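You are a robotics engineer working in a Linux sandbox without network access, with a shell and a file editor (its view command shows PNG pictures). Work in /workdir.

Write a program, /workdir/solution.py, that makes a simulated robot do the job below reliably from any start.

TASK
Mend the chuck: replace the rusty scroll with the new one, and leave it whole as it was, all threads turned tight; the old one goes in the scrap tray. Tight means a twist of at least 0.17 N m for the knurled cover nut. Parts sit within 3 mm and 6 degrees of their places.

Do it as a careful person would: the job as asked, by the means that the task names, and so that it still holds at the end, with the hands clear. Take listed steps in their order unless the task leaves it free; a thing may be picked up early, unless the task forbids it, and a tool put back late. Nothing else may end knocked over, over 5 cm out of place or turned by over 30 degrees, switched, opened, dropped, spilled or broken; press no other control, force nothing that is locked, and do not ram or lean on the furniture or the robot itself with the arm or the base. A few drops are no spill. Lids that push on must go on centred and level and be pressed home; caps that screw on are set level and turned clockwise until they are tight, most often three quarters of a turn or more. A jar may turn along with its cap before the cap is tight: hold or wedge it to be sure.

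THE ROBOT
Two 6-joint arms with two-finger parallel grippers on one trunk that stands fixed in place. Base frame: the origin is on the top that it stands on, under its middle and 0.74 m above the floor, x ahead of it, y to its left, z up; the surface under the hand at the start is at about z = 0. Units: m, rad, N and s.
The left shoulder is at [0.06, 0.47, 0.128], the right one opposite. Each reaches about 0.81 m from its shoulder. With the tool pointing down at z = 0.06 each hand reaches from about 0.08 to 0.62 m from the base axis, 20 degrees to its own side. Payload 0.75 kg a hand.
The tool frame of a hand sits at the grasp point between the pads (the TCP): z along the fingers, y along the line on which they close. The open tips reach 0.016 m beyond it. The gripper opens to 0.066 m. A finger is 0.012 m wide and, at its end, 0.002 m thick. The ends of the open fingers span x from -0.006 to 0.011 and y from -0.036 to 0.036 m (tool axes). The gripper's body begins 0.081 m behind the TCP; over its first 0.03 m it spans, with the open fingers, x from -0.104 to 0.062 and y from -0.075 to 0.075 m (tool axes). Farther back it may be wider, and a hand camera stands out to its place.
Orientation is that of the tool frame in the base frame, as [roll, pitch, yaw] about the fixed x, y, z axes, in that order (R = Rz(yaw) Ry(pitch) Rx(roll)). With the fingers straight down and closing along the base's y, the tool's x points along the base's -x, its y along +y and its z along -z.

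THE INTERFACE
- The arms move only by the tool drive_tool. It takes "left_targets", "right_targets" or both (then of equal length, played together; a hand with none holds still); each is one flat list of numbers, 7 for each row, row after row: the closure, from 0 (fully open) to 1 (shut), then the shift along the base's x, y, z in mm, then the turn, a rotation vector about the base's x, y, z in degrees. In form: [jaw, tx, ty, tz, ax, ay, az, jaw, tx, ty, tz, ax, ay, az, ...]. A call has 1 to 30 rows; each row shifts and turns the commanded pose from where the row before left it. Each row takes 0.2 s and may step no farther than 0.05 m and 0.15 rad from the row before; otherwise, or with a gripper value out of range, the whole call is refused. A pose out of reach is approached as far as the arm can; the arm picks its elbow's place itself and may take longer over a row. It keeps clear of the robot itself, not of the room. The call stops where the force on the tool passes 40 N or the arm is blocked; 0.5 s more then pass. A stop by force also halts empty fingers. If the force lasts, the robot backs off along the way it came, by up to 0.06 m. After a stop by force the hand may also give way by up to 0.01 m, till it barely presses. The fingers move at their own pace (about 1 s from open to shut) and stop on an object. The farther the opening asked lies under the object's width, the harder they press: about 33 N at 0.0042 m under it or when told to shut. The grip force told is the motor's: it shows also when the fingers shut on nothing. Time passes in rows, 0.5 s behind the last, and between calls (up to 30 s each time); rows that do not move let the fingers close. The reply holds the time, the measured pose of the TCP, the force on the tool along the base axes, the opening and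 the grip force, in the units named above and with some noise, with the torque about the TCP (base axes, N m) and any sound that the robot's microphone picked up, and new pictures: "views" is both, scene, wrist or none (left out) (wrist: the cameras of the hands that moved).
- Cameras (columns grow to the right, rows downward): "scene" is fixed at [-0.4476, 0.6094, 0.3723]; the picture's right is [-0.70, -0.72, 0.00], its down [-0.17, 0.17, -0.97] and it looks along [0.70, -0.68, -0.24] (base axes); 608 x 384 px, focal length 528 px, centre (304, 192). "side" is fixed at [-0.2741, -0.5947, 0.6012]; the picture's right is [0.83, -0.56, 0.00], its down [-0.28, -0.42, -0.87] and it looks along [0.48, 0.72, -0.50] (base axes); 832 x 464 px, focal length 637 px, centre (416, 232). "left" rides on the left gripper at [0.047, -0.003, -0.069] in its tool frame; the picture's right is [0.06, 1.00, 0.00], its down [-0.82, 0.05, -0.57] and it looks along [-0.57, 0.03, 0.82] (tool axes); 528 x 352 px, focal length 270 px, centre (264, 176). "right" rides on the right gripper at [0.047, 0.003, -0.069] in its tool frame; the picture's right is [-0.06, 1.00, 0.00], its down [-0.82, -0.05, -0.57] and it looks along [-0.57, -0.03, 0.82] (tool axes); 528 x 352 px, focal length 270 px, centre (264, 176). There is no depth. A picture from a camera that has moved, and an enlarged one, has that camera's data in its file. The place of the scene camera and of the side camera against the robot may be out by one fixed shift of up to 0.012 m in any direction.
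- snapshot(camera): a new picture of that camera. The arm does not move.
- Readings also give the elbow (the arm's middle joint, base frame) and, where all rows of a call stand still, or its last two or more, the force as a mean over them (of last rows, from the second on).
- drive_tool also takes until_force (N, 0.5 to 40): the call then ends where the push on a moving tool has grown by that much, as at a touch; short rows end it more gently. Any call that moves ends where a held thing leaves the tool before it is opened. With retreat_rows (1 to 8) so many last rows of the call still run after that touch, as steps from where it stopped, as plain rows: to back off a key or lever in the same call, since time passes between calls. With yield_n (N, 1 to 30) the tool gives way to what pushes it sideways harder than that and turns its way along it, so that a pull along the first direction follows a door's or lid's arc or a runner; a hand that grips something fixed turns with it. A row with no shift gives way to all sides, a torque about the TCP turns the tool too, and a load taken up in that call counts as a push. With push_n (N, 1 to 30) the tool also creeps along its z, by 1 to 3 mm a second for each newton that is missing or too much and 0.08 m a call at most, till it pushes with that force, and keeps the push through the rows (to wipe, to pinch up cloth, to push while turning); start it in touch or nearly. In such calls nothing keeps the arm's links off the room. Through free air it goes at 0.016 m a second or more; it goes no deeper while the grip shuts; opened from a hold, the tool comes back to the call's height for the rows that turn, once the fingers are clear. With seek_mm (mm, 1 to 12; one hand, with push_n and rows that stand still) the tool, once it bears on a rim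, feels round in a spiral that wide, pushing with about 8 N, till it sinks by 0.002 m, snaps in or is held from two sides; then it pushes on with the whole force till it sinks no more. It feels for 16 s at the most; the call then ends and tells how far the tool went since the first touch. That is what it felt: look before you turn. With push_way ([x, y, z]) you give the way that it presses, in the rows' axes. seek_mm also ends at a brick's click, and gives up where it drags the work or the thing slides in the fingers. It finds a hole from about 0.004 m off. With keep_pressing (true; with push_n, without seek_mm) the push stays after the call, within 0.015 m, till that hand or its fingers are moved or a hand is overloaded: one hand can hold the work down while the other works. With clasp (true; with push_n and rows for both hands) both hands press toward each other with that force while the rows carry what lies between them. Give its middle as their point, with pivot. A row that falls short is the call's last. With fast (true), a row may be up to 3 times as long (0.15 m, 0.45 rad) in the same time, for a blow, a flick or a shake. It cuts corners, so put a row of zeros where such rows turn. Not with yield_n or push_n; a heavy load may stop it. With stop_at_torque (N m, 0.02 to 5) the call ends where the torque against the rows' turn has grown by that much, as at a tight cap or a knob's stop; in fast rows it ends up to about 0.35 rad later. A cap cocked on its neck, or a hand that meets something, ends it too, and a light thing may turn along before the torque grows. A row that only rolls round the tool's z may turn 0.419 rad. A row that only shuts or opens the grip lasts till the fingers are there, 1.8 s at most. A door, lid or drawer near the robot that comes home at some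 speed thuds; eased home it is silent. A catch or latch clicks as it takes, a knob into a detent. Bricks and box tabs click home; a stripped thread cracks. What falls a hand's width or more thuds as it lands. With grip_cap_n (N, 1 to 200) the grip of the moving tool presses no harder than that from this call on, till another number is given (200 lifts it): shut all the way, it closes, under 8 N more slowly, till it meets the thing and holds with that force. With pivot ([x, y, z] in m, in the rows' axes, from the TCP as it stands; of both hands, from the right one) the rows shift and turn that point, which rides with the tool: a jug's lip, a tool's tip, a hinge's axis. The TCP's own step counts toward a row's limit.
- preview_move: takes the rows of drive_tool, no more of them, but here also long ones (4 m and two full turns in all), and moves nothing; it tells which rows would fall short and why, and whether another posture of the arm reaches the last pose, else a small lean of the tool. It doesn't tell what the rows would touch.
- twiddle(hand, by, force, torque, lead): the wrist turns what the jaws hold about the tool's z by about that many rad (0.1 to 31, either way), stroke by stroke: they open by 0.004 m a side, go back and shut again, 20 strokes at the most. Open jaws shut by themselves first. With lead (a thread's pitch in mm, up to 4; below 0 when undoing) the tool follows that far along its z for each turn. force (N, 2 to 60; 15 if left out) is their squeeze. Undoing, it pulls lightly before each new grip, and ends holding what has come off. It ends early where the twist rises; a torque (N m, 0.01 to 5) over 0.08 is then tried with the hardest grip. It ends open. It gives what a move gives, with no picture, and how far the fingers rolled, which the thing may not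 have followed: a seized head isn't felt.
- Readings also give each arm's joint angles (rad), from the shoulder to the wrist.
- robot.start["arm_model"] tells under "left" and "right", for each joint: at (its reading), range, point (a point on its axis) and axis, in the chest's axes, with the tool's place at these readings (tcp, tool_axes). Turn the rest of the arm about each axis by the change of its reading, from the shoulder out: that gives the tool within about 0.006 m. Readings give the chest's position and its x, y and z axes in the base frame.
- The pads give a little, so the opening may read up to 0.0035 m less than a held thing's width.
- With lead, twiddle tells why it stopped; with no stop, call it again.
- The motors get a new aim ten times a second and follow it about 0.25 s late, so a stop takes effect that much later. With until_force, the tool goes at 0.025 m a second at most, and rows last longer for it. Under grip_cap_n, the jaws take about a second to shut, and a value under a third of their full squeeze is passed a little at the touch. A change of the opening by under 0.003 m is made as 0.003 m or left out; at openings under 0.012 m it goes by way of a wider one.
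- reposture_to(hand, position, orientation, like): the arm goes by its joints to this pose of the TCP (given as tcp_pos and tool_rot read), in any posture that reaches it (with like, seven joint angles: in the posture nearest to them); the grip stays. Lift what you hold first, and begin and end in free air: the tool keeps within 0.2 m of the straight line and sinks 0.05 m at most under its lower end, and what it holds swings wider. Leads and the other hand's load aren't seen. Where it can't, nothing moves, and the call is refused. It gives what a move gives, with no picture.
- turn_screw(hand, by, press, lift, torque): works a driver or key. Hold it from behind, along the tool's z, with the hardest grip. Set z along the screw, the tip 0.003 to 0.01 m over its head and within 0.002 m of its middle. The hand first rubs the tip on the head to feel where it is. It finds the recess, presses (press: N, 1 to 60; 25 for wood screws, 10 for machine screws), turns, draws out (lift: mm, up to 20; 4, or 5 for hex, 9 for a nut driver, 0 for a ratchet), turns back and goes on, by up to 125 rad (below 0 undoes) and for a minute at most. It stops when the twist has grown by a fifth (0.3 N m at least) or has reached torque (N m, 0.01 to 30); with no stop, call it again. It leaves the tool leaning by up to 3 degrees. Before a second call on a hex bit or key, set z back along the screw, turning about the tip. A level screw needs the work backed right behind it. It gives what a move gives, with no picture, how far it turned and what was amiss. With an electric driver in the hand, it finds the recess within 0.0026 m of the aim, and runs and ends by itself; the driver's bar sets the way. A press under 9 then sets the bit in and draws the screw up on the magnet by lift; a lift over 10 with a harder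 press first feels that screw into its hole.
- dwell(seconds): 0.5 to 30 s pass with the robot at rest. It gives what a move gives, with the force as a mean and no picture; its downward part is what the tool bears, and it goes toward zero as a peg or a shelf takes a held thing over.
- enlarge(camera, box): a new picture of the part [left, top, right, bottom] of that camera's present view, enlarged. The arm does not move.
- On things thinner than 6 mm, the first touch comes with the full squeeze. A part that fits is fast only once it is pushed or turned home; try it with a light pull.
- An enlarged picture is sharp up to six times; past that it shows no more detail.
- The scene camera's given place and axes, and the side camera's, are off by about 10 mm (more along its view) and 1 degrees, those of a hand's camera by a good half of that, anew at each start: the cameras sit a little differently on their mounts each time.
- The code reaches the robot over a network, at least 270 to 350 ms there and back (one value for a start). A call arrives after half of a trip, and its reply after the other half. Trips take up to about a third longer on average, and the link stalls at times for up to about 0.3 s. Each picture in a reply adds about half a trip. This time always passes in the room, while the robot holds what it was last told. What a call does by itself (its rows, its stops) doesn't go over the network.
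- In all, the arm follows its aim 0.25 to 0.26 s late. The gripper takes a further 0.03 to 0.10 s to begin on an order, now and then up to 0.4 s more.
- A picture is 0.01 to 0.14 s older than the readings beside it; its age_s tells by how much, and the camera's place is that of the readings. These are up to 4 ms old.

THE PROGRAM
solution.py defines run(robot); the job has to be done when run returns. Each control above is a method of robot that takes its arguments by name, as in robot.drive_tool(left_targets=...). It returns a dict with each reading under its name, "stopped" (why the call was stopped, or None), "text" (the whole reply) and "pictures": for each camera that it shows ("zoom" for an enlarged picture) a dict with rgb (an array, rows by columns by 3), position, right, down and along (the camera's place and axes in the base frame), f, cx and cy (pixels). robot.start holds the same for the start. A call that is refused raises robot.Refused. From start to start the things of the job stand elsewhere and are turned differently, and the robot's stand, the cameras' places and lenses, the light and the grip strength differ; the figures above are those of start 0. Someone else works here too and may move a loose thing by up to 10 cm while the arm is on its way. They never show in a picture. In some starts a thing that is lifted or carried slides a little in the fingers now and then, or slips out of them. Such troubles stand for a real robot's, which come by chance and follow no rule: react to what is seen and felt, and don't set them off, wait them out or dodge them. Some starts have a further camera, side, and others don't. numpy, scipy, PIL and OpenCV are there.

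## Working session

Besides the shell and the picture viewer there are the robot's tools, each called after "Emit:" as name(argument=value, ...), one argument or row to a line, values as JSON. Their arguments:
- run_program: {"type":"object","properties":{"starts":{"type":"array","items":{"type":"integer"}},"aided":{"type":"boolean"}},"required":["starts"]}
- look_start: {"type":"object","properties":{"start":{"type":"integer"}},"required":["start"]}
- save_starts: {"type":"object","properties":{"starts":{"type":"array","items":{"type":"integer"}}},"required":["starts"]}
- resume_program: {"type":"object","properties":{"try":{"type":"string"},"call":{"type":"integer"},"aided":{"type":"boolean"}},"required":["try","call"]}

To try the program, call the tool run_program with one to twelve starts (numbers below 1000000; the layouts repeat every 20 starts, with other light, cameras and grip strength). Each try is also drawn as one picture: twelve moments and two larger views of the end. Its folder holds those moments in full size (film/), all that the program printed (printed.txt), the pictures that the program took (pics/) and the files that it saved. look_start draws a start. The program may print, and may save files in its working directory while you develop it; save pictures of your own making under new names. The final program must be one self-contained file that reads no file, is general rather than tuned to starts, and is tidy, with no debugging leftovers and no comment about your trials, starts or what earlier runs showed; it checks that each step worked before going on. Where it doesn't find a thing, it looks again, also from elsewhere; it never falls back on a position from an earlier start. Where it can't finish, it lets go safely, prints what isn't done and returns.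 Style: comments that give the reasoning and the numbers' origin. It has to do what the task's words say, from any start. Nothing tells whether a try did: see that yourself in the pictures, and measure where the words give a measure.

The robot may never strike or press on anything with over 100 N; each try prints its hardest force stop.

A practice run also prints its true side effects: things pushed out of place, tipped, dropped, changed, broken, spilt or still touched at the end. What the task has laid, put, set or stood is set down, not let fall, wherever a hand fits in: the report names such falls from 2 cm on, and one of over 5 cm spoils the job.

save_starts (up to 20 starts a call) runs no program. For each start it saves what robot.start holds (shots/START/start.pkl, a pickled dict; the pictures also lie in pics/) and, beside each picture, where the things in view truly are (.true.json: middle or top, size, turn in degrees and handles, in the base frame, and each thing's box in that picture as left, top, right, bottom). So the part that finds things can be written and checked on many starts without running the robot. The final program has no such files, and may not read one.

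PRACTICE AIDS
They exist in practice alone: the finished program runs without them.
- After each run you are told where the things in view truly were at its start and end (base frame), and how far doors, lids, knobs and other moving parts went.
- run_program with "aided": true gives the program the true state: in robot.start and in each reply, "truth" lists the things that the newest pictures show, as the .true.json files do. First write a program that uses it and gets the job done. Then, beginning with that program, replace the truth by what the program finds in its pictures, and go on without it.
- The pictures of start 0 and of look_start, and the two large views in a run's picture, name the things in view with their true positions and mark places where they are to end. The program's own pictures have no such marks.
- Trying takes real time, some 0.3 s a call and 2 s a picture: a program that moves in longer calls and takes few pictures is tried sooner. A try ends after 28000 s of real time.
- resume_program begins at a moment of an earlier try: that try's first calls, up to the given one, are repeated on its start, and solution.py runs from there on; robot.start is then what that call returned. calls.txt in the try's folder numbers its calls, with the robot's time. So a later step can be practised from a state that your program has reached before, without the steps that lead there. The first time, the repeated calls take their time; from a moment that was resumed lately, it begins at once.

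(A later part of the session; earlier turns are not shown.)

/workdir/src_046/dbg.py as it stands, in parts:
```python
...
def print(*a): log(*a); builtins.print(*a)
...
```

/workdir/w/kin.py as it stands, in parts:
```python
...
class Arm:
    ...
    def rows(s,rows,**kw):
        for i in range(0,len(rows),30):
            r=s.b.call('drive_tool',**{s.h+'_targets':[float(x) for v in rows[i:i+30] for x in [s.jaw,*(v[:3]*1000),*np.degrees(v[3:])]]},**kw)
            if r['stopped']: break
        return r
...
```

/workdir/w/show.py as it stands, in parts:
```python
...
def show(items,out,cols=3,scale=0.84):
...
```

Emit:
run_program(
  starts=[511,513,514,515,516,517,518,519,520,521,522,532],
)

```text
start 511: the program ran to its end; ended at 1996 s after 1207 calls; force stops 0; side effects: none; picture: runs/047_start511/film.png
truly, at the start (base frame, m): new scroll middle [0.098, -0.245, 0.016], turned -179.0 degrees; green back cover middle [0.17, 0.0, 0.1], turned -90.0 degrees; bevel pinion middle [0.226, 0.0, 0.077], turned 89.0 degrees; bevel pinion middle [0.142, 0.049, 0.077], turned -150.0 degrees; bevel pinion middle [0.142, -0.049, 0.077], turned 151.0 degrees; knurled cover nut middle [0.198, -0.048, 0.1], turned -90.0 degrees; knurled cover nut middle [0.198, 0.048, 0.1], turned -90.0 degrees; knurled cover nut middle [0.114, 0.0, 0.1], turned -90.0 degrees; scrap top [0.2, 0.28, 0.004], turned -90.0 degrees; leaflet middle [0.431, -0.058, 0.133], turned -73.0 degrees; scrap tray middle [0.2, 0.28, 0.016], turned -90.0 degrees
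truly, at the end (base frame, m): new scroll middle [0.17, 0.0, 0.071], turned 158.0 degrees; green back cover middle [0.17, -0.001, 0.1], turned -90.0 degrees; bevel pinion middle [0.225, -0.001, 0.077], turned 90.0 degrees; bevel pinion middle [0.142, 0.05, 0.077], turned 30.0 degrees; bevel pinion middle [0.141, -0.049, 0.077], turned 150.0 degrees; knurled cover nut middle [0.198, -0.048, 0.1], turned -41.0 degrees; knurled cover nut middle [0.198, 0.048, 0.1], turned -84.0 degrees; knurled cover nut middle [0.114, 0.0, 0.1], turned -109.0 degrees; rusty scroll middle [0.207, 0.287, 0.02], turned -64.0 degrees; scrap top [0.2, 0.28, 0.004], turned -90.0 degrees; scrap tray middle [0.2, 0.28, 0.016], turned -90.0 degrees; lid middle [0.55, -0.56, 0.153], turned -90.0 degrees; box of nitrile gloves middle [0.53, 0.48, 0.033], turned -85.0 degrees; leaflet middle [0.431, -0.058, 0.133], turned -73.0 degrees; penetrating oil can middle [0.55, -0.56, 0.081], turned -90.0 degrees
The chuck is whole again with the new scroll, and the rusty one is in the scrap tray.

start 513: the program ran to its end; ended at 1963 s after 1195 calls; force stops 0; side effects: none; picture: runs/047_start513/film.png
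truly, at the start (base frame, m): new scroll middle [0.116, -0.3, 0.016], turned 123.0 degrees; green back cover middle [0.17, 0.0, 0.1], turned -90.0 degrees; bevel pinion middle [0.226, 0.0, 0.077], turned 89.0 degrees; bevel pinion middle [0.142, 0.049, 0.077], turned -150.0 degrees; bevel pinion middle [0.142, -0.049, 0.077], turned 151.0 degrees; knurled cover nut middle [0.198, -0.048, 0.1], turned -90.0 degrees; knurled cover nut middle [0.198, 0.048, 0.1], turned -90.0 degrees; knurled cover nut middle [0.114, 0.0, 0.1], turned -90.0 degrees; scrap top [0.2, 0.28, 0.004], turned -90.0 degrees; leaflet middle [0.473, -0.019, 0.133], turned -98.0 degrees; scrap tray middle [0.2, 0.28, 0.016], turned -90.0 degrees
truly, at the end (base frame, m): new scroll middle [0.17, 0.0, 0.071], turned -127.0 degrees; green back cover middle [0.169, 0.001, 0.1], turned -90.0 degrees; bevel pinion middle [0.225, -0.001, 0.077], turned 90.0 degrees; bevel pinion middle [0.142, 0.049, 0.077], turned 29.0 degrees; bevel pinion middle [0.141, -0.049, 0.077], turned 150.0 degrees; knurled cover nut middle [0.198, -0.048, 0.1], turned 138.0 degrees; knurled cover nut middle [0.198, 0.048, 0.1], turned 13.0 degrees; knurled cover nut middle [0.114, 0.0, 0.1], turned 129.0 degrees; rusty scroll middle [0.208, 0.283, 0.02], turned -70.0 degrees; scrap top [0.2, 0.28, 0.004], turned -90.0 degrees; scrap tray middle [0.2, 0.28, 0.016], turned -90.0 degrees; box of nitrile gloves middle [0.53, 0.48, 0.033], turned -85.0 degrees; lid middle [0.55, -0.56, 0.153], turned -90.0 degrees; penetrating oil can middle [0.55, -0.56, 0.081], turned -90.0 degrees
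The chuck is whole again with the new scroll, and the rusty one is in the scrap tray.

start 514: the program ran to its end; ended at 2066 s after 1243 calls; force stops 0; side effects: none; picture: runs/047_start514/film.png
truly, at the start (base frame, m): new scroll middle [0.091, -0.283, 0.016], turned -45.0 degrees; green back cover middle [0.17, 0.0, 0.1], turned -90.0 degrees; bevel pinion middle [0.226, 0.0, 0.077], turned 89.0 degrees; bevel pinion middle [0.142, 0.049, 0.077], turned -150.0 degrees; bevel pinion middle [0.142, -0.049, 0.077], turned 151.0 degrees; knurled cover nut middle [0.198, -0.048, 0.1], turned -90.0 degrees; knurled cover nut middle [0.198, 0.048, 0.1], turned -90.0 degrees; knurled cover nut middle [0.114, 0.0, 0.1], turned -90.0 degrees; scrap top [0.2, 0.28, 0.004], turned -90.0 degrees; leaflet middle [0.418, -0.1, 0.133], turned -82.0 degrees; scrap tray middle [0.2, 0.28, 0.016], turned -90.0 degrees
truly, at the end (base frame, m): new scroll middle [0.17, 0.0, 0.071], turned 54.0 degrees; green back cover middle [0.17, -0.001, 0.1], turned -90.0 degrees; bevel pinion middle [0.227, 0.001, 0.077], turned -90.0 degrees; bevel pinion middle [0.142, 0.05, 0.077], turned -150.0 degrees; bevel pinion middle [0.142, -0.049, 0.077], turned -30.0 degrees; knurled cover nut middle [0.198, -0.048, 0.1], turned 129.0 degrees; knurled cover nut middle [0.198, 0.048, 0.1], turned 176.0 degrees; knurled cover nut middle [0.114, 0.0, 0.1], turned 118.0 degrees; rusty scroll middle [0.202, 0.288, 0.02], turned -70.0 degrees; scrap top [0.2, 0.28, 0.004], turned -90.0 degrees; scrap tray middle [0.2, 0.28, 0.016], turned -90.0 degrees; box of nitrile gloves middle [0.53, 0.48, 0.033], turned -85.0 degrees; lid middle [0.55, -0.56, 0.153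], turned -90.0 degrees; leaflet middle [0.418, -0.1, 0.133], turned -82.0 degrees; penetrating oil can middle [0.55, -0.56, 0.081], turned -90.0 degrees
The chuck is whole again with the new scroll, and the rusty one is in the scrap tray.

start 515: the program ran to its end; ended at 1962 s after 1186 calls; force stops 0; side effects: none; picture: runs/047_start515/film.png
truly, at the start (base frame, m): new scroll middle [0.244, -0.27, 0.016], turned 144.0 degrees; green back cover middle [0.17, -0.1, 0.1], turned -90.0 degrees; bevel pinion middle [0.226, -0.1, 0.077], turned 89.0 degrees; bevel pinion middle [0.142, -0.051, 0.077], turned -150.0 degrees; bevel pinion middle [0.142, -0.149, 0.077], turned 151.0 degrees; knurled cover nut middle [0.198, -0.148, 0.1], turned -90.0 degrees; knurled cover nut middle [0.198, -0.052, 0.1], turned -90.0 degrees; knurled cover nut middle [0.115, -0.1, 0.1], turned -90.0 degrees; scrap top [0.2, 0.18, 0.004], turned -90.0 degrees; box of nitrile gloves middle [0.53, 0.38, 0.033], turned -85.0 degrees; leaflet middle [0.434, -0.15, 0.133], turned -89.0 degrees; lid middle [0.55, -0.66, 0.153], turned -90.0 degrees; penetrating oil can middle [0.55, -0.66, 0.081], turned -90.0 degrees; scrap tray middle [0.2, 0.18, 0.016], turned -90.0 degrees
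truly, at the end (base frame, m): new scroll middle [0.17, -0.1, 0.071], turned -172.0 degrees; green back cover middle [0.171, -0.1, 0.1], turned -90.0 degrees; bevel pinion middle [0.227, -0.099, 0.077], turned 90.0 degrees; bevel pinion middle [0.141, -0.051, 0.077], turned -150.0 degrees; bevel pinion middle [0.142, -0.149, 0.077], turned 149.0 degrees; knurled cover nut middle [0.198, -0.148, 0.1], turned 124.0 degrees; knurled cover nut middle [0.198, -0.052, 0.1], turned 173.0 degrees; knurled cover nut middle [0.115, -0.1, 0.1], turned 139.0 degrees; rusty scroll middle [0.206, 0.18, 0.02], turned -76.0 degrees; scrap top [0.2, 0.179, 0.004], turned -90.0 degrees; leaflet middle [0.434, -0.15, 0.133], turned -89.0 degrees; box of nitrile gloves middle [0.53, 0.38, 0.033], turned -85.0 degrees; scrap tray middle [0.2, 0.179, 0.016], turned -90.0 degrees; lid middle [0.55, -0.66, 0.153], turned -90.0 degrees
The chuck is whole again with the new scroll, and the rusty one is in the scrap tray.

start 516: the program ran to its end; ended at 1021 s after 601 calls; force stops 0; side effects: sc worn was dropped, not set down; picture: runs/047_start516/film.png
truly, at the start (base frame, m): new scroll middle [0.223, -0.261, 0.016], turned -87.0 degrees; green back cover middle [0.17, -0.05, 0.1], turned -90.0 degrees; bevel pinion middle [0.226, -0.05, 0.077], turned 89.0 degrees; bevel pinion middle [0.142, -0.001, 0.077], turned -150.0 degrees; bevel pinion middle [0.142, -0.099, 0.077], turned 151.0 degrees; knurled cover nut middle [0.198, -0.098, 0.1], turned -90.0 degrees; knurled cover nut middle [0.198, -0.002, 0.1], turned -90.0 degrees; knurled cover nut middle [0.114, -0.05, 0.1], turned -90.0 degrees; scrap top [0.2, 0.23, 0.004], turned -90.0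 degrees; leaflet middle [0.439, -0.028, 0.133], turned -102.0 degrees; scrap tray middle [0.2, 0.23, 0.016], turned -90.0 degrees
truly, at the end (base frame, m): new scroll middle [0.223, -0.261, 0.016], turned -87.0 degrees; green back cover middle [0.061, -0.243, 0.012], turned -88.0 degrees; bevel pinion middle [0.308, -0.321, 0.009], turned 68.0 degrees; bevel pinion middle [0.237, -0.377, 0.009], turned 2.0 degrees; bevel pinion middle [0.391, -0.346, 0.009], turned 85.0 degrees; knurled cover nut middle [0.251, -0.178, 0.008], turned -13.0 degrees; knurled cover nut middle [0.156, -0.2, 0.008], turned -3.0 degrees; knurled cover nut middle [0.044, -0.14, 0.008], turned 83.0 degrees; rusty scroll middle [0.156, 0.126, 0.016], turned 167.0 degrees; scrap top [0.204, 0.25, 0.004], turned -99.0 degrees; scrap tray middle [0.204, 0.25, 0.016], turned -99.0 degrees; box of nitrile gloves middle [0.53, 0.43, 0.033], turned -85.0 degrees; lid middle [0.55, -0.61, 0.153], turned -90.0 degrees; penetrating oil can middle [0.55, -0.61, 0.081], turned -90.0 degrees; leaflet middle [0.439, -0.028, 0.133], turned -102.0 degrees
The rusty scroll slipped out of the fingers; looking for it.
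Stopped: the rusty scroll is not in sight. Not done: put the rusty scroll in the scrap tray; fit the new scroll; fit the first pinion; fit the second pinion; fit the third pinion; fit the cover; screw on and tighten the first nut; screw on and tighten the second nut; screw on and tighten the third nut

start 517: the program ran to its end; ended at 1996 s after 1205 calls; force stops 0; side effects: none; picture: runs/047_start517/film.png
truly, at the start (base frame, m): new scroll middle [0.094, -0.259, 0.016], turned 82.0 degrees; green back cover middle [0.17, -0.1, 0.1], turned -90.0 degrees; bevel pinion middle [0.226, -0.1, 0.077], turned 89.0 degrees; bevel pinion middle [0.142, -0.051, 0.077], turned -150.0 degrees; bevel pinion middle [0.142, -0.149, 0.077], turned 151.0 degrees; knurled cover nut middle [0.198, -0.148, 0.1], turned -90.0 degrees; knurled cover nut middle [0.198, -0.052, 0.1], turned -90.0 degrees; knurled cover nut middle [0.114, -0.1, 0.1], turned -90.0 degrees; scrap top [0.2, 0.18, 0.004], turned -90.0 degrees; box of nitrile gloves middle [0.53, 0.38, 0.033], turned -85.0 degrees; lid middle [0.55, -0.66, 0.153], turned -90.0 degrees; penetrating oil can middle [0.55, -0.66, 0.081], turned -90.0 degrees; leaflet middle [0.447, -0.114, 0.133], turned -93.0 degrees; scrap tray middle [0.2, 0.18, 0.016], turned -90.0 degrees
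truly, at the end (base frame, m): new scroll middle [0.17, -0.1, 0.071], turned -25.0 degrees; green back cover middle [0.171, -0.099, 0.1], turned -90.0 degrees; bevel pinion middle [0.227, -0.099, 0.077], turned 91.0 degrees; bevel pinion middle [0.142, -0.051, 0.077], turned -150.0 degrees; bevel pinion middle [0.142, -0.149, 0.077], turned 150.0 degrees; knurled cover nut middle [0.198, -0.148, 0.1], turned 110.0 degrees; knurled cover nut middle [0.198, -0.052, 0.1], turned 174.0 degrees; knurled cover nut middle [0.115, -0.1, 0.1], turned 138.0 degrees; rusty scroll middle [0.207, 0.181, 0.02], turned -72.0 degrees; scrap top [0.2, 0.18, 0.004], turned -90.0 degrees; scrap tray middle [0.2, 0.18, 0.016], turned -90.0 degrees; leaflet middle [0.447, -0.114, 0.133], turned -93.0 degrees; box of nitrile gloves middle [0.53, 0.38, 0.033], turned -85.0 degrees; lid middle [0.55, -0.66, 0.153], turned -90.0 degrees
The chuck is whole again with the new scroll, and the rusty one is in the scrap tray.

start 518: the program ran to its end; ended at 1920 s after 1225 calls; force stops 0; side effects: none; picture: runs/047_start518/film.png
truly, at the start (base frame, m): new scroll middle [0.181, -0.22, 0.016], turned -99.0 degrees; green back cover middle [0.17, 0.0, 0.1], turned -90.0 degrees; bevel pinion middle [0.226, 0.0, 0.077], turned 89.0 degrees; bevel pinion middle [0.142, 0.049, 0.077], turned -150.0 degrees; bevel pinion middle [0.142, -0.049, 0.077], turned 151.0 degrees; knurled cover nut middle [0.198, -0.048, 0.1], turned -90.0 degrees; knurled cover nut middle [0.198, 0.048, 0.1], turned -90.0 degrees; knurled cover nut middle [0.114, 0.0, 0.1], turned -90.0 degrees; scrap top [0.2, 0.28, 0.004], turned -90.0 degrees; leaflet middle [0.421, 0.057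, 0.133], turned -85.0 degrees; scrap tray middle [0.2, 0.28, 0.016], turned -90.0 degrees
truly, at the end (base frame, m): new scroll middle [0.17, 0.0, 0.071], turned -46.0 degrees; green back cover middle [0.169, 0.0, 0.1], turned -90.0 degrees; bevel pinion middle [0.227, 0.0, 0.077], turned -90.0 degrees; bevel pinion middle [0.142, 0.049, 0.077], turned -150.0 degrees; bevel pinion middle [0.142, -0.049, 0.077], turned 150.0 degrees; knurled cover nut middle [0.198, -0.048, 0.1], turned 140.0 degrees; knurled cover nut middle [0.198, 0.048, 0.1], turned -116.0 degrees; knurled cover nut middle [0.114, 0.0, 0.1], turned 151.0 degrees; rusty scroll middle [0.201, 0.288, 0.02], turned -66.0 degrees; scrap top [0.2, 0.28, 0.004], turned -90.0 degrees; scrap tray middle [0.2, 0.28, 0.016], turned -90.0 degrees; lid middle [0.55, -0.56, 0.153], turned -90.0 degrees; box of nitrile gloves middle [0.53, 0.48, 0.033], turned -85.0 degrees; leaflet middle [0.421, 0.057, 0.133], turned -85.0 degrees; penetrating oil can middle [0.55, -0.56, 0.081], turned -90.0 degrees
The chuck is whole again with the new scroll, and the rusty one is in the scrap tray.

start 519: the program ran to its end; ended at 1925 s after 1213 calls; force stops 0; side effects: none; picture: runs/047_start519/film.png
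truly, at the start (base frame, m): new scroll middle [0.175, -0.273, 0.016], turned -128.0 degrees; green back cover middle [0.17, 0.0, 0.1], turned -90.0 degrees; bevel pinion middle [0.226, 0.0, 0.077], turned 89.0 degrees; bevel pinion middle [0.142, 0.049, 0.077], turned -150.0 degrees; bevel pinion middle [0.142, -0.049, 0.077], turned 151.0 degrees; knurled cover nut middle [0.198, -0.048, 0.1], turned -90.0 degrees; knurled cover nut middle [0.198, 0.048, 0.1], turned -90.0 degrees; knurled cover nut middle [0.114, 0.0, 0.1], turned -90.0 degrees; scrap top [0.2, 0.28, 0.004], turned -90.0 degrees; leaflet middle [0.468, 0.065, 0.133], turned -76.0 degrees; scrap tray middle [0.2, 0.28, 0.016], turned -90.0 degrees
truly, at the end (base frame, m): new scroll middle [0.17, 0.0, 0.071], turned -74.0 degrees; green back cover middle [0.17, 0.0, 0.1], turned -90.0 degrees; bevel pinion middle [0.227, 0.0, 0.077], turned 90.0 degrees; bevel pinion middle [0.142, 0.05, 0.077], turned -150.0 degrees; bevel pinion middle [0.142, -0.049, 0.077], turned 150.0 degrees; knurled cover nut middle [0.198, -0.048, 0.1], turned 141.0 degrees; knurled cover nut middle [0.198, 0.048, 0.1], turned -73.0 degrees; knurled cover nut middle [0.114, 0.0, 0.1], turned 125.0 degrees; rusty scroll middle [0.208, 0.284, 0.02], turned -63.0 degrees; scrap top [0.2, 0.28, 0.004], turned -90.0 degrees; scrap tray middle [0.2, 0.28, 0.016], turned -90.0 degrees; lid middle [0.55, -0.56, 0.153], turned -90.0 degrees; box of nitrile gloves middle [0.53, 0.48, 0.033], turned -85.0 degrees; penetrating oil can middle [0.55, -0.56, 0.081], turned -90.0 degrees; leaflet middle [0.468, 0.065, 0.133], turned -76.0 degrees
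The chuck is whole again with the new scroll, and the rusty one is in the scrap tray.

start 520: the program ran to its end; ended at 2008 s after 1205 calls; force stops 0; side effects: none; picture: runs/047_start520/film.png
truly, at the start (base frame, m): new scroll middle [0.262, -0.243, 0.016], turned 164.0 degrees; green back cover middle [0.17, 0.0, 0.1], turned -90.0 degrees; bevel pinion middle [0.226, 0.0, 0.077], turned 89.0 degrees; bevel pinion middle [0.142, 0.049, 0.077], turned -150.0 degrees; bevel pinion middle [0.142, -0.049, 0.077], turned 151.0 degrees; knurled cover nut middle [0.198, -0.048, 0.1], turned -90.0 degrees; knurled cover nut middle [0.198, 0.048, 0.1], turned -90.0 degrees; knurled cover nut middle [0.114, 0.0, 0.1], turned -90.0 degrees; scrap top [0.2, 0.28, 0.004], turned -90.0 degrees; leaflet middle [0.44, -0.061, 0.133], turned -91.0 degrees; scrap tray middle [0.2, 0.28, 0.016], turned -90.0 degrees
truly, at the end (base frame, m): new scroll middle [0.17, 0.0, 0.071], turned -147.0 degrees; green back cover middle [0.169, 0.001, 0.1], turned -90.0 degrees; bevel pinion middle [0.227, 0.0, 0.077], turned 90.0 degrees; bevel pinion middle [0.142, 0.05, 0.077], turned -150.0 degrees; bevel pinion middle [0.142, -0.049, 0.077], turned 150.0 degrees; knurled cover nut middle [0.198, -0.048, 0.1], turned 140.0 degrees; knurled cover nut middle [0.198, 0.048, 0.1], turned -13.0 degrees; knurled cover nut middle [0.114, 0.0, 0.1], turned 136.0 degrees; rusty scroll middle [0.201, 0.283, 0.02], turned -67.0 degrees; scrap top [0.2, 0.28, 0.004], turned -90.0 degrees; scrap tray middle [0.2, 0.28, 0.016], turned -90.0 degrees; lid middle [0.55, -0.56, 0.153], turned -90.0 degrees; box of nitrile gloves middle [0.53, 0.48, 0.033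], turned -85.0 degrees; penetrating oil can middle [0.55, -0.56, 0.081], turned -90.0 degrees; leaflet middle [0.44, -0.061, 0.133], turned -91.0 degrees
The chuck is whole again with the new scroll, and the rusty one is in the scrap tray.

start 521: the program ran to its end; ended at 2034 s after 1245 calls; force stops 0; side effects: none; picture: runs/047_start521/film.png
truly, at the start (base frame, m): new scroll middle [0.203, -0.231, 0.016], turned -36.0 degrees; green back cover middle [0.17, 0.0, 0.1], turned -90.0 degrees; bevel pinion middle [0.226, 0.0, 0.077], turned 89.0 degrees; bevel pinion middle [0.142, 0.049, 0.077], turned -150.0 degrees; bevel pinion middle [0.142, -0.049, 0.077], turned 151.0 degrees; knurled cover nut middle [0.198, -0.048, 0.1], turned -90.0 degrees; knurled cover nut middle [0.198, 0.048, 0.1], turned -90.0 degrees; knurled cover nut middle [0.114, 0.0, 0.1], turned -90.0 degrees; scrap top [0.2, 0.28, 0.004], turned -90.0 degrees; leaflet middle [0.476, 0.022, 0.133], turned -77.0 degrees; scrap tray middle [0.2, 0.28, 0.016], turned -90.0 degrees; box of nitrile gloves middle [0.53, 0.48, 0.033], turned -85.0 degrees
truly, at the end (base frame, m): new scroll middle [0.17, 0.0, 0.071], turned 22.0 degrees; green back cover middle [0.169, -0.001, 0.1], turned -90.0 degrees; bevel pinion middle [0.227, 0.0, 0.077], turned 90.0 degrees; bevel pinion middle [0.141, 0.049, 0.077], turned -151.0 degrees; bevel pinion middle [0.142, -0.049, 0.077], turned 150.0 degrees; knurled cover nut middle [0.198, -0.048, 0.1], turned 160.0 degrees; knurled cover nut middle [0.198, 0.048, 0.1], turned -16.0 degrees; knurled cover nut middle [0.114, 0.0, 0.1], turned -79.0 degrees; rusty scroll middle [0.199, 0.277, 0.02], turned -68.0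 degrees; scrap top [0.2, 0.28, 0.004], turned -90.0 degrees; scrap tray middle [0.2, 0.28, 0.016], turned -90.0 degrees; lid middle [0.55, -0.56, 0.153], turned -90.0 degrees; box of nitrile gloves middle [0.53, 0.48, 0.033], turned -85.0 degrees; penetrating oil can middle [0.55, -0.56, 0.081], turned -90.0 degrees
The chuck is whole again with the new scroll, and the rusty one is in the scrap tray.

start 522: the program ran to its end; ended at 2109 s after 1243 calls; force stops 0; side effects: none; picture: runs/047_start522/film.png
truly, at the start (base frame, m): new scroll middle [0.183, -0.228, 0.016], turned 120.0 degrees; green back cover middle [0.17, 0.0, 0.1], turned -90.0 degrees; bevel pinion middle [0.226, 0.0, 0.077], turned 89.0 degrees; bevel pinion middle [0.142, 0.049, 0.077], turned -150.0 degrees; bevel pinion middle [0.142, -0.049, 0.077], turned 151.0 degrees; knurled cover nut middle [0.198, -0.048, 0.1], turned -90.0 degrees; knurled cover nut middle [0.198, 0.048, 0.1], turned -90.0 degrees; knurled cover nut middle [0.114, 0.0, 0.1], turned -90.0 degrees; scrap top [0.2, 0.28, 0.004], turned -90.0 degrees; leaflet middle [0.413, -0.043, 0.133], turned -99.0 degrees; scrap tray middle [0.2, 0.28, 0.016], turned -90.0 degrees
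truly, at the end (base frame, m): new scroll middle [0.17, 0.0, 0.071], turned 174.0 degrees; green back cover middle [0.17, 0.0, 0.1], turned -90.0 degrees; bevel pinion middle [0.227, 0.0, 0.077], turned 90.0 degrees; bevel pinion middle [0.142, 0.05, 0.077], turned -151.0 degrees; bevel pinion middle [0.141, -0.049, 0.077], turned 150.0 degrees; knurled cover nut middle [0.198, -0.048, 0.1], turned 141.0 degrees; knurled cover nut middle [0.198, 0.048, 0.1], turned -146.0 degrees; knurled cover nut middle [0.114, 0.0, 0.1], turned 149.0 degrees; rusty scroll middle [0.203, 0.281, 0.02], turned -69.0 degrees; scrap top [0.2, 0.28, 0.004], turned -90.0 degrees; scrap tray middle [0.2, 0.28, 0.016], turned -90.0 degrees; lid middle [0.55, -0.56, 0.153], turned -90.0 degrees; box of nitrile gloves middle [0.53, 0.48, 0.033], turned -85.0 degrees; penetrating oil can middle [0.55, -0.56, 0.081], turned -90.0 degrees; leaflet middle [0.413, -0.043, 0.133], turned -99.0 degrees
The chuck is whole again with the new scroll, and the rusty one is in the scrap tray.

start 532: the program ran to its end; ended at 1916 s after 1189 calls; force stops 0; side effects: none; picture: runs/047_start532/film.png
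truly, at the start (base frame, m): new scroll middle [0.16, -0.34, 0.016], turned 170.0 degrees; green back cover middle [0.12, -0.1, 0.1], turned -90.0 degrees; bevel pinion middle [0.176, -0.1, 0.077], turned 89.0 degrees; bevel pinion middle [0.092, -0.051, 0.077], turned -150.0 degrees; bevel pinion middle [0.092, -0.149, 0.077], turned 151.0 degrees; knurled cover nut middle [0.148, -0.148, 0.1], turned -90.0 degrees; knurled cover nut middle [0.148, -0.052, 0.1], turned -90.0 degrees; knurled cover nut middle [0.064, -0.1, 0.1], turned -90.0 degrees; scrap top [0.15, 0.18, 0.004], turned -90.0 degrees; leaflet middle [0.351, -0.187, 0.133], turned -96.0 degrees; box of nitrile gloves middle [0.48, 0.38, 0.033], turned -85.0 degrees; lid middle [0.5, -0.66, 0.153], turned -90.0 degrees; penetrating oil can middle [0.5, -0.66, 0.081], turned -90.0 degrees; scrap tray middle [0.15, 0.18, 0.016], turned -90.0 degrees
truly, at the end (base frame, m): new scroll middle [0.12, -0.1, 0.071], turned -164.0 degrees; green back cover middle [0.119, -0.1, 0.1], turned -90.0 degrees; bevel pinion middle [0.176, -0.1, 0.077], turned 90.0 degrees; bevel pinion middle [0.092, -0.05, 0.077], turned -151.0 degrees; bevel pinion middle [0.092, -0.149, 0.077], turned 150.0 degrees; knurled cover nut middle [0.148, -0.148, 0.1], turned 113.0 degrees; knurled cover nut middle [0.148, -0.052, 0.1], turned -142.0 degrees; knurled cover nut middle [0.064, -0.1, 0.1], turned 76.0 degrees; rusty scroll middle [0.156, 0.182, 0.02], turned -80.0 degrees; scrap top [0.15, 0.18, 0.004], turned -90.0 degrees; leaflet middle [0.351, -0.187, 0.133], turned -96.0 degrees; box of nitrile gloves middle [0.48, 0.38, 0.033], turned -85.0 degrees; scrap tray middle [0.15, 0.18, 0.016], turned -90.0 degrees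; lid middle [0.5, -0.66, 0.153], turned -90.0 degrees; penetrating oil can middle [0.5, -0.66, 0.081], turned -90.0 degrees
The chuck is whole again with the new scroll, and the rusty one is in the scrap tray.
```

View /workdir/runs/047_start516/film.png

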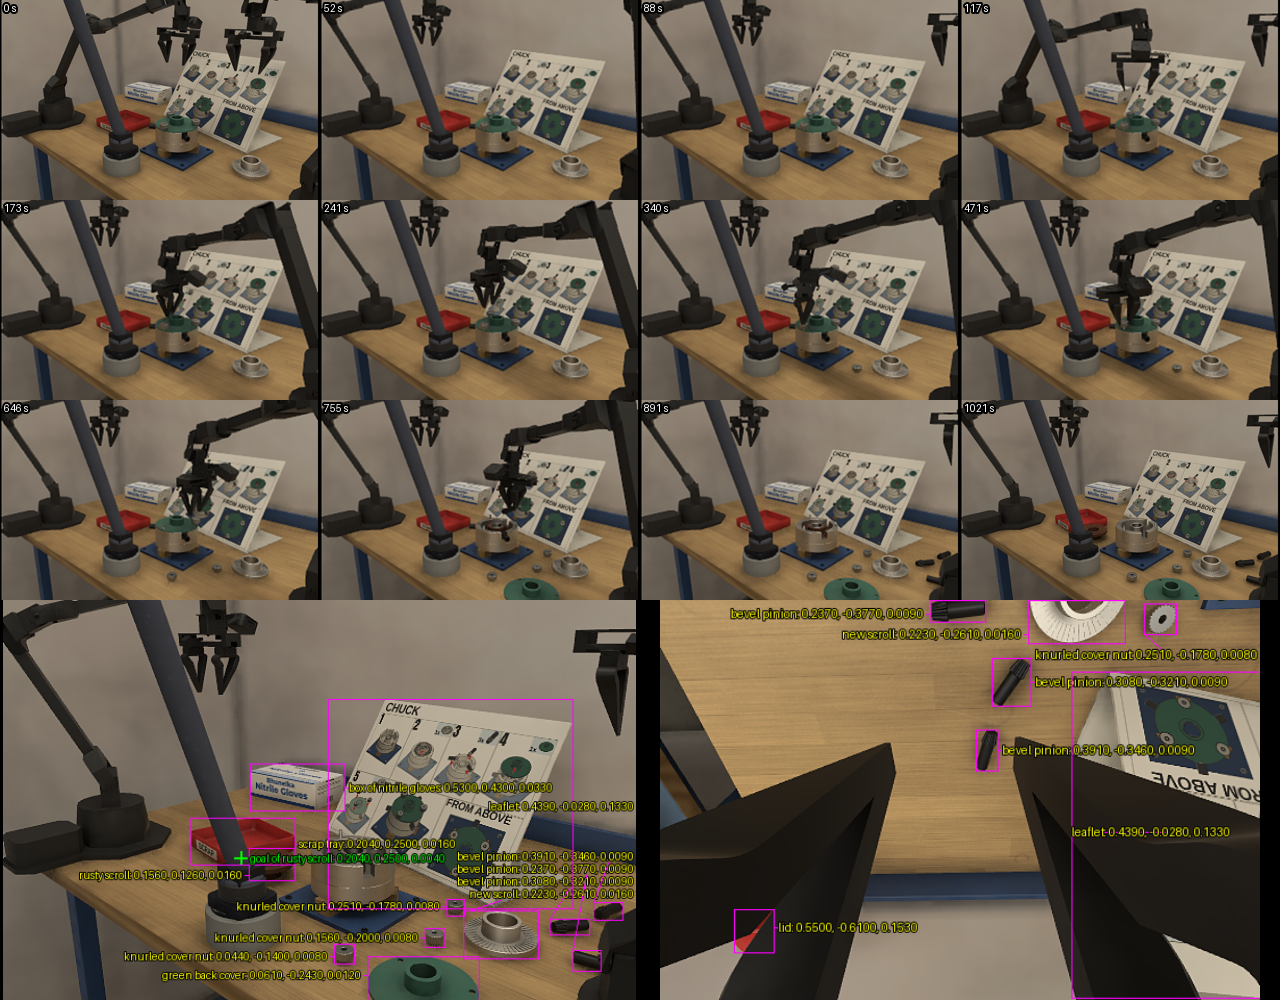

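```bash
cd /workdir && cp solution.py solution_047.py && ls runs/047_start516/pics/*.png | tail -16 && sed -n '545,601p' runs/047_start516/calls.txt | awk '{printf "%s:%s:%s ",$1,$2,substr($4,1,4)}'
```

```text
runs/047_start516/pics/587_left.png
runs/047_start516/pics/589_left.png
runs/047_start516/pics/591_left.png
runs/047_start516/pics/593_left.png
runs/047_start516/pics/597_left.png
runs/047_start516/pics/618_left.png
runs/047_start516/pics/624_left.png
runs/047_start516/pics/627_left.png
runs/047_start516/pics/630_left.png
runs/047_start516/pics/634_left.png
runs/047_start516/pics/637_left.png
runs/047_start516/pics/640_left.png
runs/047_start516/pics/644_left.png
runs/047_start516/pics/647_left.png
runs/047_start516/pics/650_left.png
runs/047_start516/pics/653_left.png
545:917.9:snap 546:919.5:driv 547:920.5:driv 548:921.5:driv 549:922.6:driv 550:923.6:driv 551:924.6:driv 552:925.6:driv 553:926.6:driv 554:927.6:driv 555:928.6:driv 556:930.2:driv 557:931.2:driv 558:932.2:driv 559:933.2:driv 560:934.3:driv 561:935.3:driv 562:936.3:driv 563:937.3:driv 564:938.4:driv 565:938.7:snap 566:942.3:driv 567:944.4:driv 568:945.6:driv 569:946.9:driv 570:951.2:driv 571:951.5:snap 572:953.4:driv 573:956.6:driv 574:956.9:snap 575:958.5:driv 576:963.6:driv 577:963.9:snap 578:965.5:driv 579:972.4:driv 580:974.8:driv 581:975.1:snap 582:976.7:driv 583:981.1:driv 584:981.4:snap 585:983.1:driv 586:987.2:driv 587:987.5:snap 588:989.1:driv 589:992.1:driv 590:992.4:snap 591:994.1:driv 592:1000.6:driv 593:1000.9:snap 594:1002.6:driv 595:1006.8:driv 596:1007.1:snap 597:1008.8:driv 598:1015.4:driv 599:1015.7:snap 600:1017.8:driv 601:1021.2:driv 
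```

```bash
cd /workdir && python3 - <<'E'
import cv2,numpy as np
ids=[618,624,627,630,634,637,640,644,647]
ims=[]
for i in ids:
    im=cv2.imread(f'runs/047_start516/pics/{i}_left.png'); im=cv2.resize(im,(528,352)); cv2.putText(im,str(i),(5,18),0,0.6,(0,255,255),2); ims.append(cv2.resize(im,None,fx=.84,fy=.84,interpolation=cv2.INTER_AREA))
cv2.imwrite('w/show.png',np.vstack([np.hstack(ims[i:i+3]) for i in (0,3,6)]))
E
```

```text
(no output)
```

View /workdir/w/show.png

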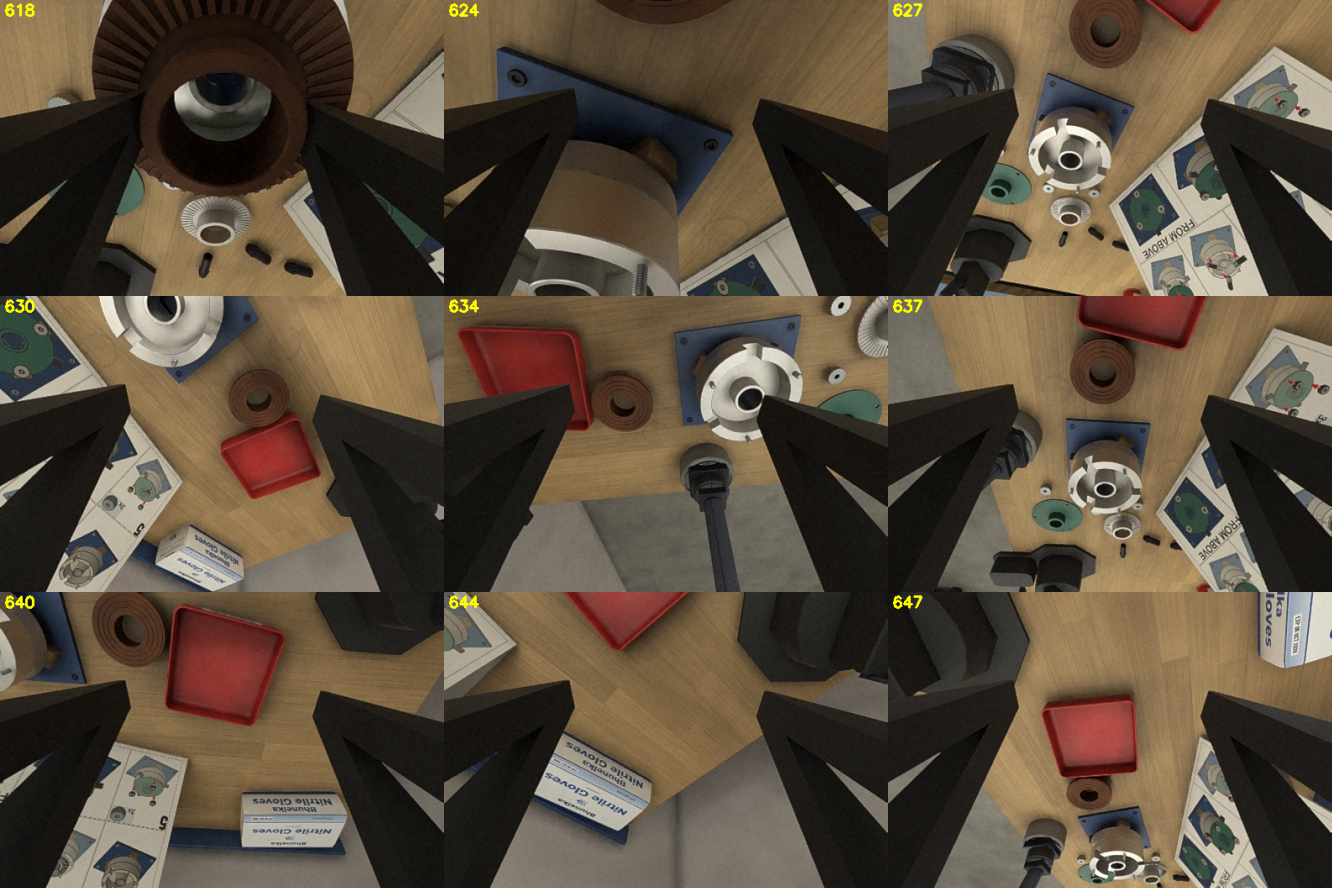

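```bash
cd /workdir && python3 - <<'E'
import glob,os,re,collections
C=collections.Counter(); n=0; rows=[]
for d in sorted(glob.glob('runs/0*_start*')):
    r=int(os.path.basename(d)[:3])
    if r<25: continue
    calls=open(d+'/calls.txt').read().count('\n') if os.path.exists(d+'/calls.txt') else 0
    f=d+'/log.txt' if os.path.exists(d+'/log.txt') else d+'/printed.txt'
    if not os.path.exists(f): continue
    L=open(f).read().split('\n')
    if calls>550: n+=1
    step=''
    for i,l in enumerate(L):
        if '==' in l: step=l.split('==')[1].split(' cp')[0].strip()
        m=re.search(r'The (.*) slipped',l)
        if m and not any('INJECT' in x for x in L[max(0,i-4):i]):
            k=m.group(1).split()[-1] if 'scroll' not in m.group(1) else m.group(1)
            C[k,('on' if step[:2].strip().isdigit() and int(step[:2])>9 else 'off') if step else '?']+=1
            if k not in('nut',): rows.append((os.path.basename(d),step,[re.sub(r'.*true','true',x)[:40] for x in L[i+1:i+3] if 'true' in x]))
print(n,C)
for r in rows: print(r)
E
grep -h 'INJECT \(cover\|new\|rusty\)' -A4 runs/04[34]_*/log.txt runs/03*/log.txt | grep -E 'INJECT|true' | sed -E 's/ +/ /g; s/(ok|FAIL) pic.*true/\1 true/; s/ d\[.*//' | cut -c1-90 | head -70
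```

```text
158 Counter({('nut', 'on'): 12, ('nut', 'off'): 6, ('rusty scroll', 'off'): 5, ('nut', '?'): 5, ('new scroll', 'on'): 4, ('pinion', 'on'): 3, ('cover', 'on'): 2, ('pinion', 'off'): 1, ('new scroll', 'off'): 1, ('rusty scroll', '?'): 1})
('027_start1', '12 fit pinion 2', ['true [  91 -219    9] y18 t93 d[-2.2 -0.'])
('027_start1', '12 fit pinion 2', ['true [  91 -219    9] y19 t93 d[-0.2 -0.', 'true [  90 -218   31] y20 t93'])
('027_start1', '13 fit pinion 3', ['true [ 287 -284    9] y-19 t93 d[-3.5  3', 'true [ 287 -284   31] y-22 t93'])
('029_start14', '6 take out pinion 1', ['true [226   1 121] y91 t90'])
('031_start7', '9 put the rusty scroll in the tray', ['true [168   2 103] y-89 t1 d'])
('033_start7', '9 put the rusty scroll in the tray', ['true [ 143 -202   16] y15 t0 d'])
('034_start7', '9 put the rusty scroll in the tray', ['true [168   2 103] y-89 t1 d[-2.4  1.9 3', 'true [168   4 122] y-89 t1'])
('036_start22', '14 cover', ['true [ 261 -346   12] y-169 t0 d[  4.  -', 'true [ 260 -346   34] y-169 t0'])
('038_start64', '10 new scroll', ['true [ 230 -185   16] y143 t0 d[-2.9 -4.', 'true [ 230 -186   37] y143 t0'])
('039_start112', '9 put the rusty scroll in the tray', ['true [ 120 -100   71] y-92 t0 d[ 0.1 -0.', 'true [ 121 -100  127] y-92 t0'])
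('039_start86', '10 new scroll', ['true [ 191 -205   16] y-62 t0 d[  2.1 -1', 'true [ 191 -205   38] y-62 t1'])
('042_start312', '11 fit the new scroll', ['true [ 159 -340   16] y170 t0 d[-2.2 -1.', 'true [ 158 -339   38] y170 t0'])
('043_start400', '14 fit the cover', ['true [ 122 -230   12] y-77 t0 d', 'true [ 122 -230   12] y-77 t0 d[-0.5  1.'])
('044_start400', '9 put the rusty scroll in the scrap tray', ['true [145 314  16] y-151 t180 d[-2.5 -1.'])
('044_start406', '10 fit the new scroll', ['true [ 192 -230   16] y-70 t0 d[  2.5 -3', 'true [ 191 -231   39] y-69 t0'])
('046_start502', '9 put the rusty scroll in the scrap tray', ['true [171   0  90] y-87 t4 d', 'true [171   0  90] y-87 t4 d[-0.6 -0.7  '])
('047_start516', '', [])
 1158 #676 INJECT new scroll at r45 seat45 fall28
 1179 #687 inspect new scroll ok true [189 -44 104] y-152 t0
 1196 #703 measure_held pic53 s0.62/131 rel [ 3.4 -0. 32.9] -0.2 [188.5 -49.4 108.4 y44 t0
 1198 #705 measure_held pic54 s0.72/130 rel [ 3.3 0.1 32.9] 0.0 [165.5 -9.7 122.2 y48 t0.9
 1208 #714 INJECT new scroll at r0 seat0 fall36
 1227 #725 inspect new scroll ok true [170 -1 90] y-148 t5
 1245 #742 measure_held pic57 s0.74/122 rel [ 3.7 -0.1 29.3] -0.3 [164.9 -9.3 95.0 y3 t4.5
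 1250 #744 measure_held pic58 s0.71/125 rel [ 3.1 -0.2 29.6] 0.4 [164.5 -9.3 123.6 y123 t1
 984 #570 INJECT rusty scroll at r217 seat217 fall48
 1000 #578 inspect rusty scroll FAIL true [194 181 34] y-74 t25 d
 1015 #584 inspect rusty scroll ok true [194 181 34] y-74 t25
 1541 #979 INJECT cover at r2 seat2 fall19
 1567 #988 measure_held pic77 s0.68/156 rel [ 3.1 0.1 36.3] -0.8 [164.9 -6.1 88.0 y1 t0.3]
 757 #406 INJECT cover at r1 seat1 fall32
 768 #414 inspect cover ok true [170 0 100] y-91 t0
 785 #428 measure_held pic27 s0.88/155 rel [ 2.5 -0. 21.9] -0.0 [154.4 10.3 127.7 y2 t0.3]
 800 #449 INJECT cover at r12 seat12 fall37
 812 #457 inspect cover ok true [169 -8 113] y-90 t0
 826 #469 measure_held pic29 s0.88/150 rel [ 2.5 0. 20.5] 0.3 [170.7 -7.5 123.6 y1 t0.2] t
 1328 #804 INJECT cover at r1 seat1 fall18
 1340 #812 inspect cover ok true [ 170 -100 100] y-90 t0
 1355 #826 measure_held pic64 s0.91/151 rel [ 3.2 -0. 22. ] -0.2 [170.8 -104.8 123.4 y-0 t
 1357 #828 measure_held pic65 s0.94/151 rel [ 3.2 -0. 22. ] -0.2 [172.4 -102.1 125.1 y-1 t
 994 #599 INJECT rusty scroll at r284 seat284 fall32
 1010 #610 inspect rusty scroll ok true [207 234 20] y-73 t0
 1023 #622 measure_held pic44 s0.66/146 rel [ 2.1 -0.3 30.9] 0.6 [177.8 237.0 26.2 y18 t0.
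 1026 #624 measure_held pic45 s0.66/146 rel [ 1.9 -0.2 31.1] 0.9 [175.8 235.7 48.7 y38 t0.
 1027 #621 INJECT new scroll at r2 seat2 fall42
 1039 #629 inspect new scroll FAIL true [170 1 90] y56 t5 d
 1065 #639 inspect new scroll ok true [170 1 90] y56 t5
 1078 #651 measure_held pic49 s0.73/127 rel [ 3.2 -0.2 28.1] 1.2 [155.7 2.3 89.4 y2 t5.5] 
 1091 #662 INJECT new scroll at r3 seat3 fall39
 1110 #670 measure_held pic51 s0.69/140 rel [ 7.2 0.1 41.2] 2.5 [157.1 5.4 54.6 y-17 t1.0]
 1047 #610 INJECT rusty scroll at r26 seat26 fall40
 1061 #618 inspect rusty scroll FAIL true [120 -87 109] y-88 t11 d
 1087 #628 inspect rusty scroll ok true [120 -87 109] y-88 t11
 1102 #642 measure_held pic45 s0.63/108 rel [12.3 0. 29.1] -15.7 [105.6 -84.0 116.7 y-0 t1
 1394 #825 INJECT cover at r3 seat3 fall6
 1406 #833 seated cover ok true [171 -99 100] y-90 t0
 1413 #836 inspect first nut ok true [ 43 -190 8] y29 t0
 1010 #572 INJECT rusty scroll at r1 seat1 fall45
 1027 #583 inspect rusty scroll ok true [166 -95 103] y-94 t1
 1044 #598 measure_held pic43 s0.74/116 rel [ 9.5 -0.1 30.2] -11.6 [171.9 -95.6 108.0 y-1 
 1051 #600 measure_held pic44 s0.86/116 rel [ 9.7 -0.1 30. ] -11.6 [215.6 175.3 51.3 y16 t
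 1082 #658 INJECT new scroll at r170 seat170 fall19
 1097 #669 inspect new scroll ok true [ 196 -223 16] y-68 t0
 1112 #683 measure_held pic51 s0.75/127 rel [ 3.8 0.1 30.7] -0.4 [183.3 -218.6 21.5 y2 t0.
 1118 #685 measure_held pic52 s0.71/126 rel [ 3.8 0.1 30.6] 0.5 [152.4 -47.7 113.0 y16 t0.
 1086 #665 INJECT new scroll at r21 seat21 fall27
 1102 #673 inspect new scroll FAIL true [171 -26 111] y-56 t11 d
 1149 #692 inspect new scroll ok true [171 -26 111] y-56 t11
 1166 #708 measure_held pic56 s0.72/122 rel [ 2.5 -0. 31. ] -1.0 [186.5 -34.3 117.5 y2 t11
 1175 #716 INJECT new scroll at r1 seat1 fall36
 1191 #727 inspect new scroll ok true [169 -1 90] y-52 t6
 1207 #743 measure_held pic60 s0.73/125 rel [ 3. -0. 31.8] 0.1 [186.0 -8.6 96.3 y-2 t5.8] 
 1210 #745 measure_held pic61 s0.70/126 rel [ 3. 0.1 31.4] 0.2 [183.3 -5.9 125.9 y-2 t0.9]
 819 #473 INJECT cover at r0 seat0 fall11
 828 #481 measure_held pic32 s0.91/151 rel [ 4.6 0.1 31.1] 0.0 [170.8 8.3 116.3 y-0 t0.4] 
 835 #483 measure_held pic33 s0.86/151 rel [ 4.7 0.1 31.1] 0.0 [280.6 -215.9 36.3 y-39 t1.
 1201 #712 INJECT new scroll at r25 seat25 fall29
 1221 #721 inspect new scroll FAIL true [169 1 89] y113 t5 d
 1239 #730 inspect new scroll ok true [169 1 89] y113 t5
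 1256 #743 INJECT new scroll at r1 seat1 fall32
 1268 #751 inspect new scroll ok true [170 0 71] y113 t0
 1286 #767 measure_held pic53 s0.77/119 rel [ 3.1 -0.2 28.9] -0.1 [163.8 -8.3 108.9 y4 t0.
 1288 #769 measure_held pic54 s0.79/119 rel [ 3.1 -0.3 29. ] -0.1 [160.6 -9.1 116.9 y4 t0.
 992 #570 INJECT rusty scroll at r1 seat1 fall25
 1004 #578 inspect rusty scroll ok true [ 170 -100 71] y-91 t0
 1025 #597 measure_held pic42 s0.75/125 rel [ 7.5 0.1 31.1] -9.1 [157.7 -99.0 104.1 y2 t0.
 1032 #599 measure_held pic43 s0.79/124 rel [ 7.2 -0. 31.3] -8.9 [181.4 181.9 48.9 y15 t0.
```

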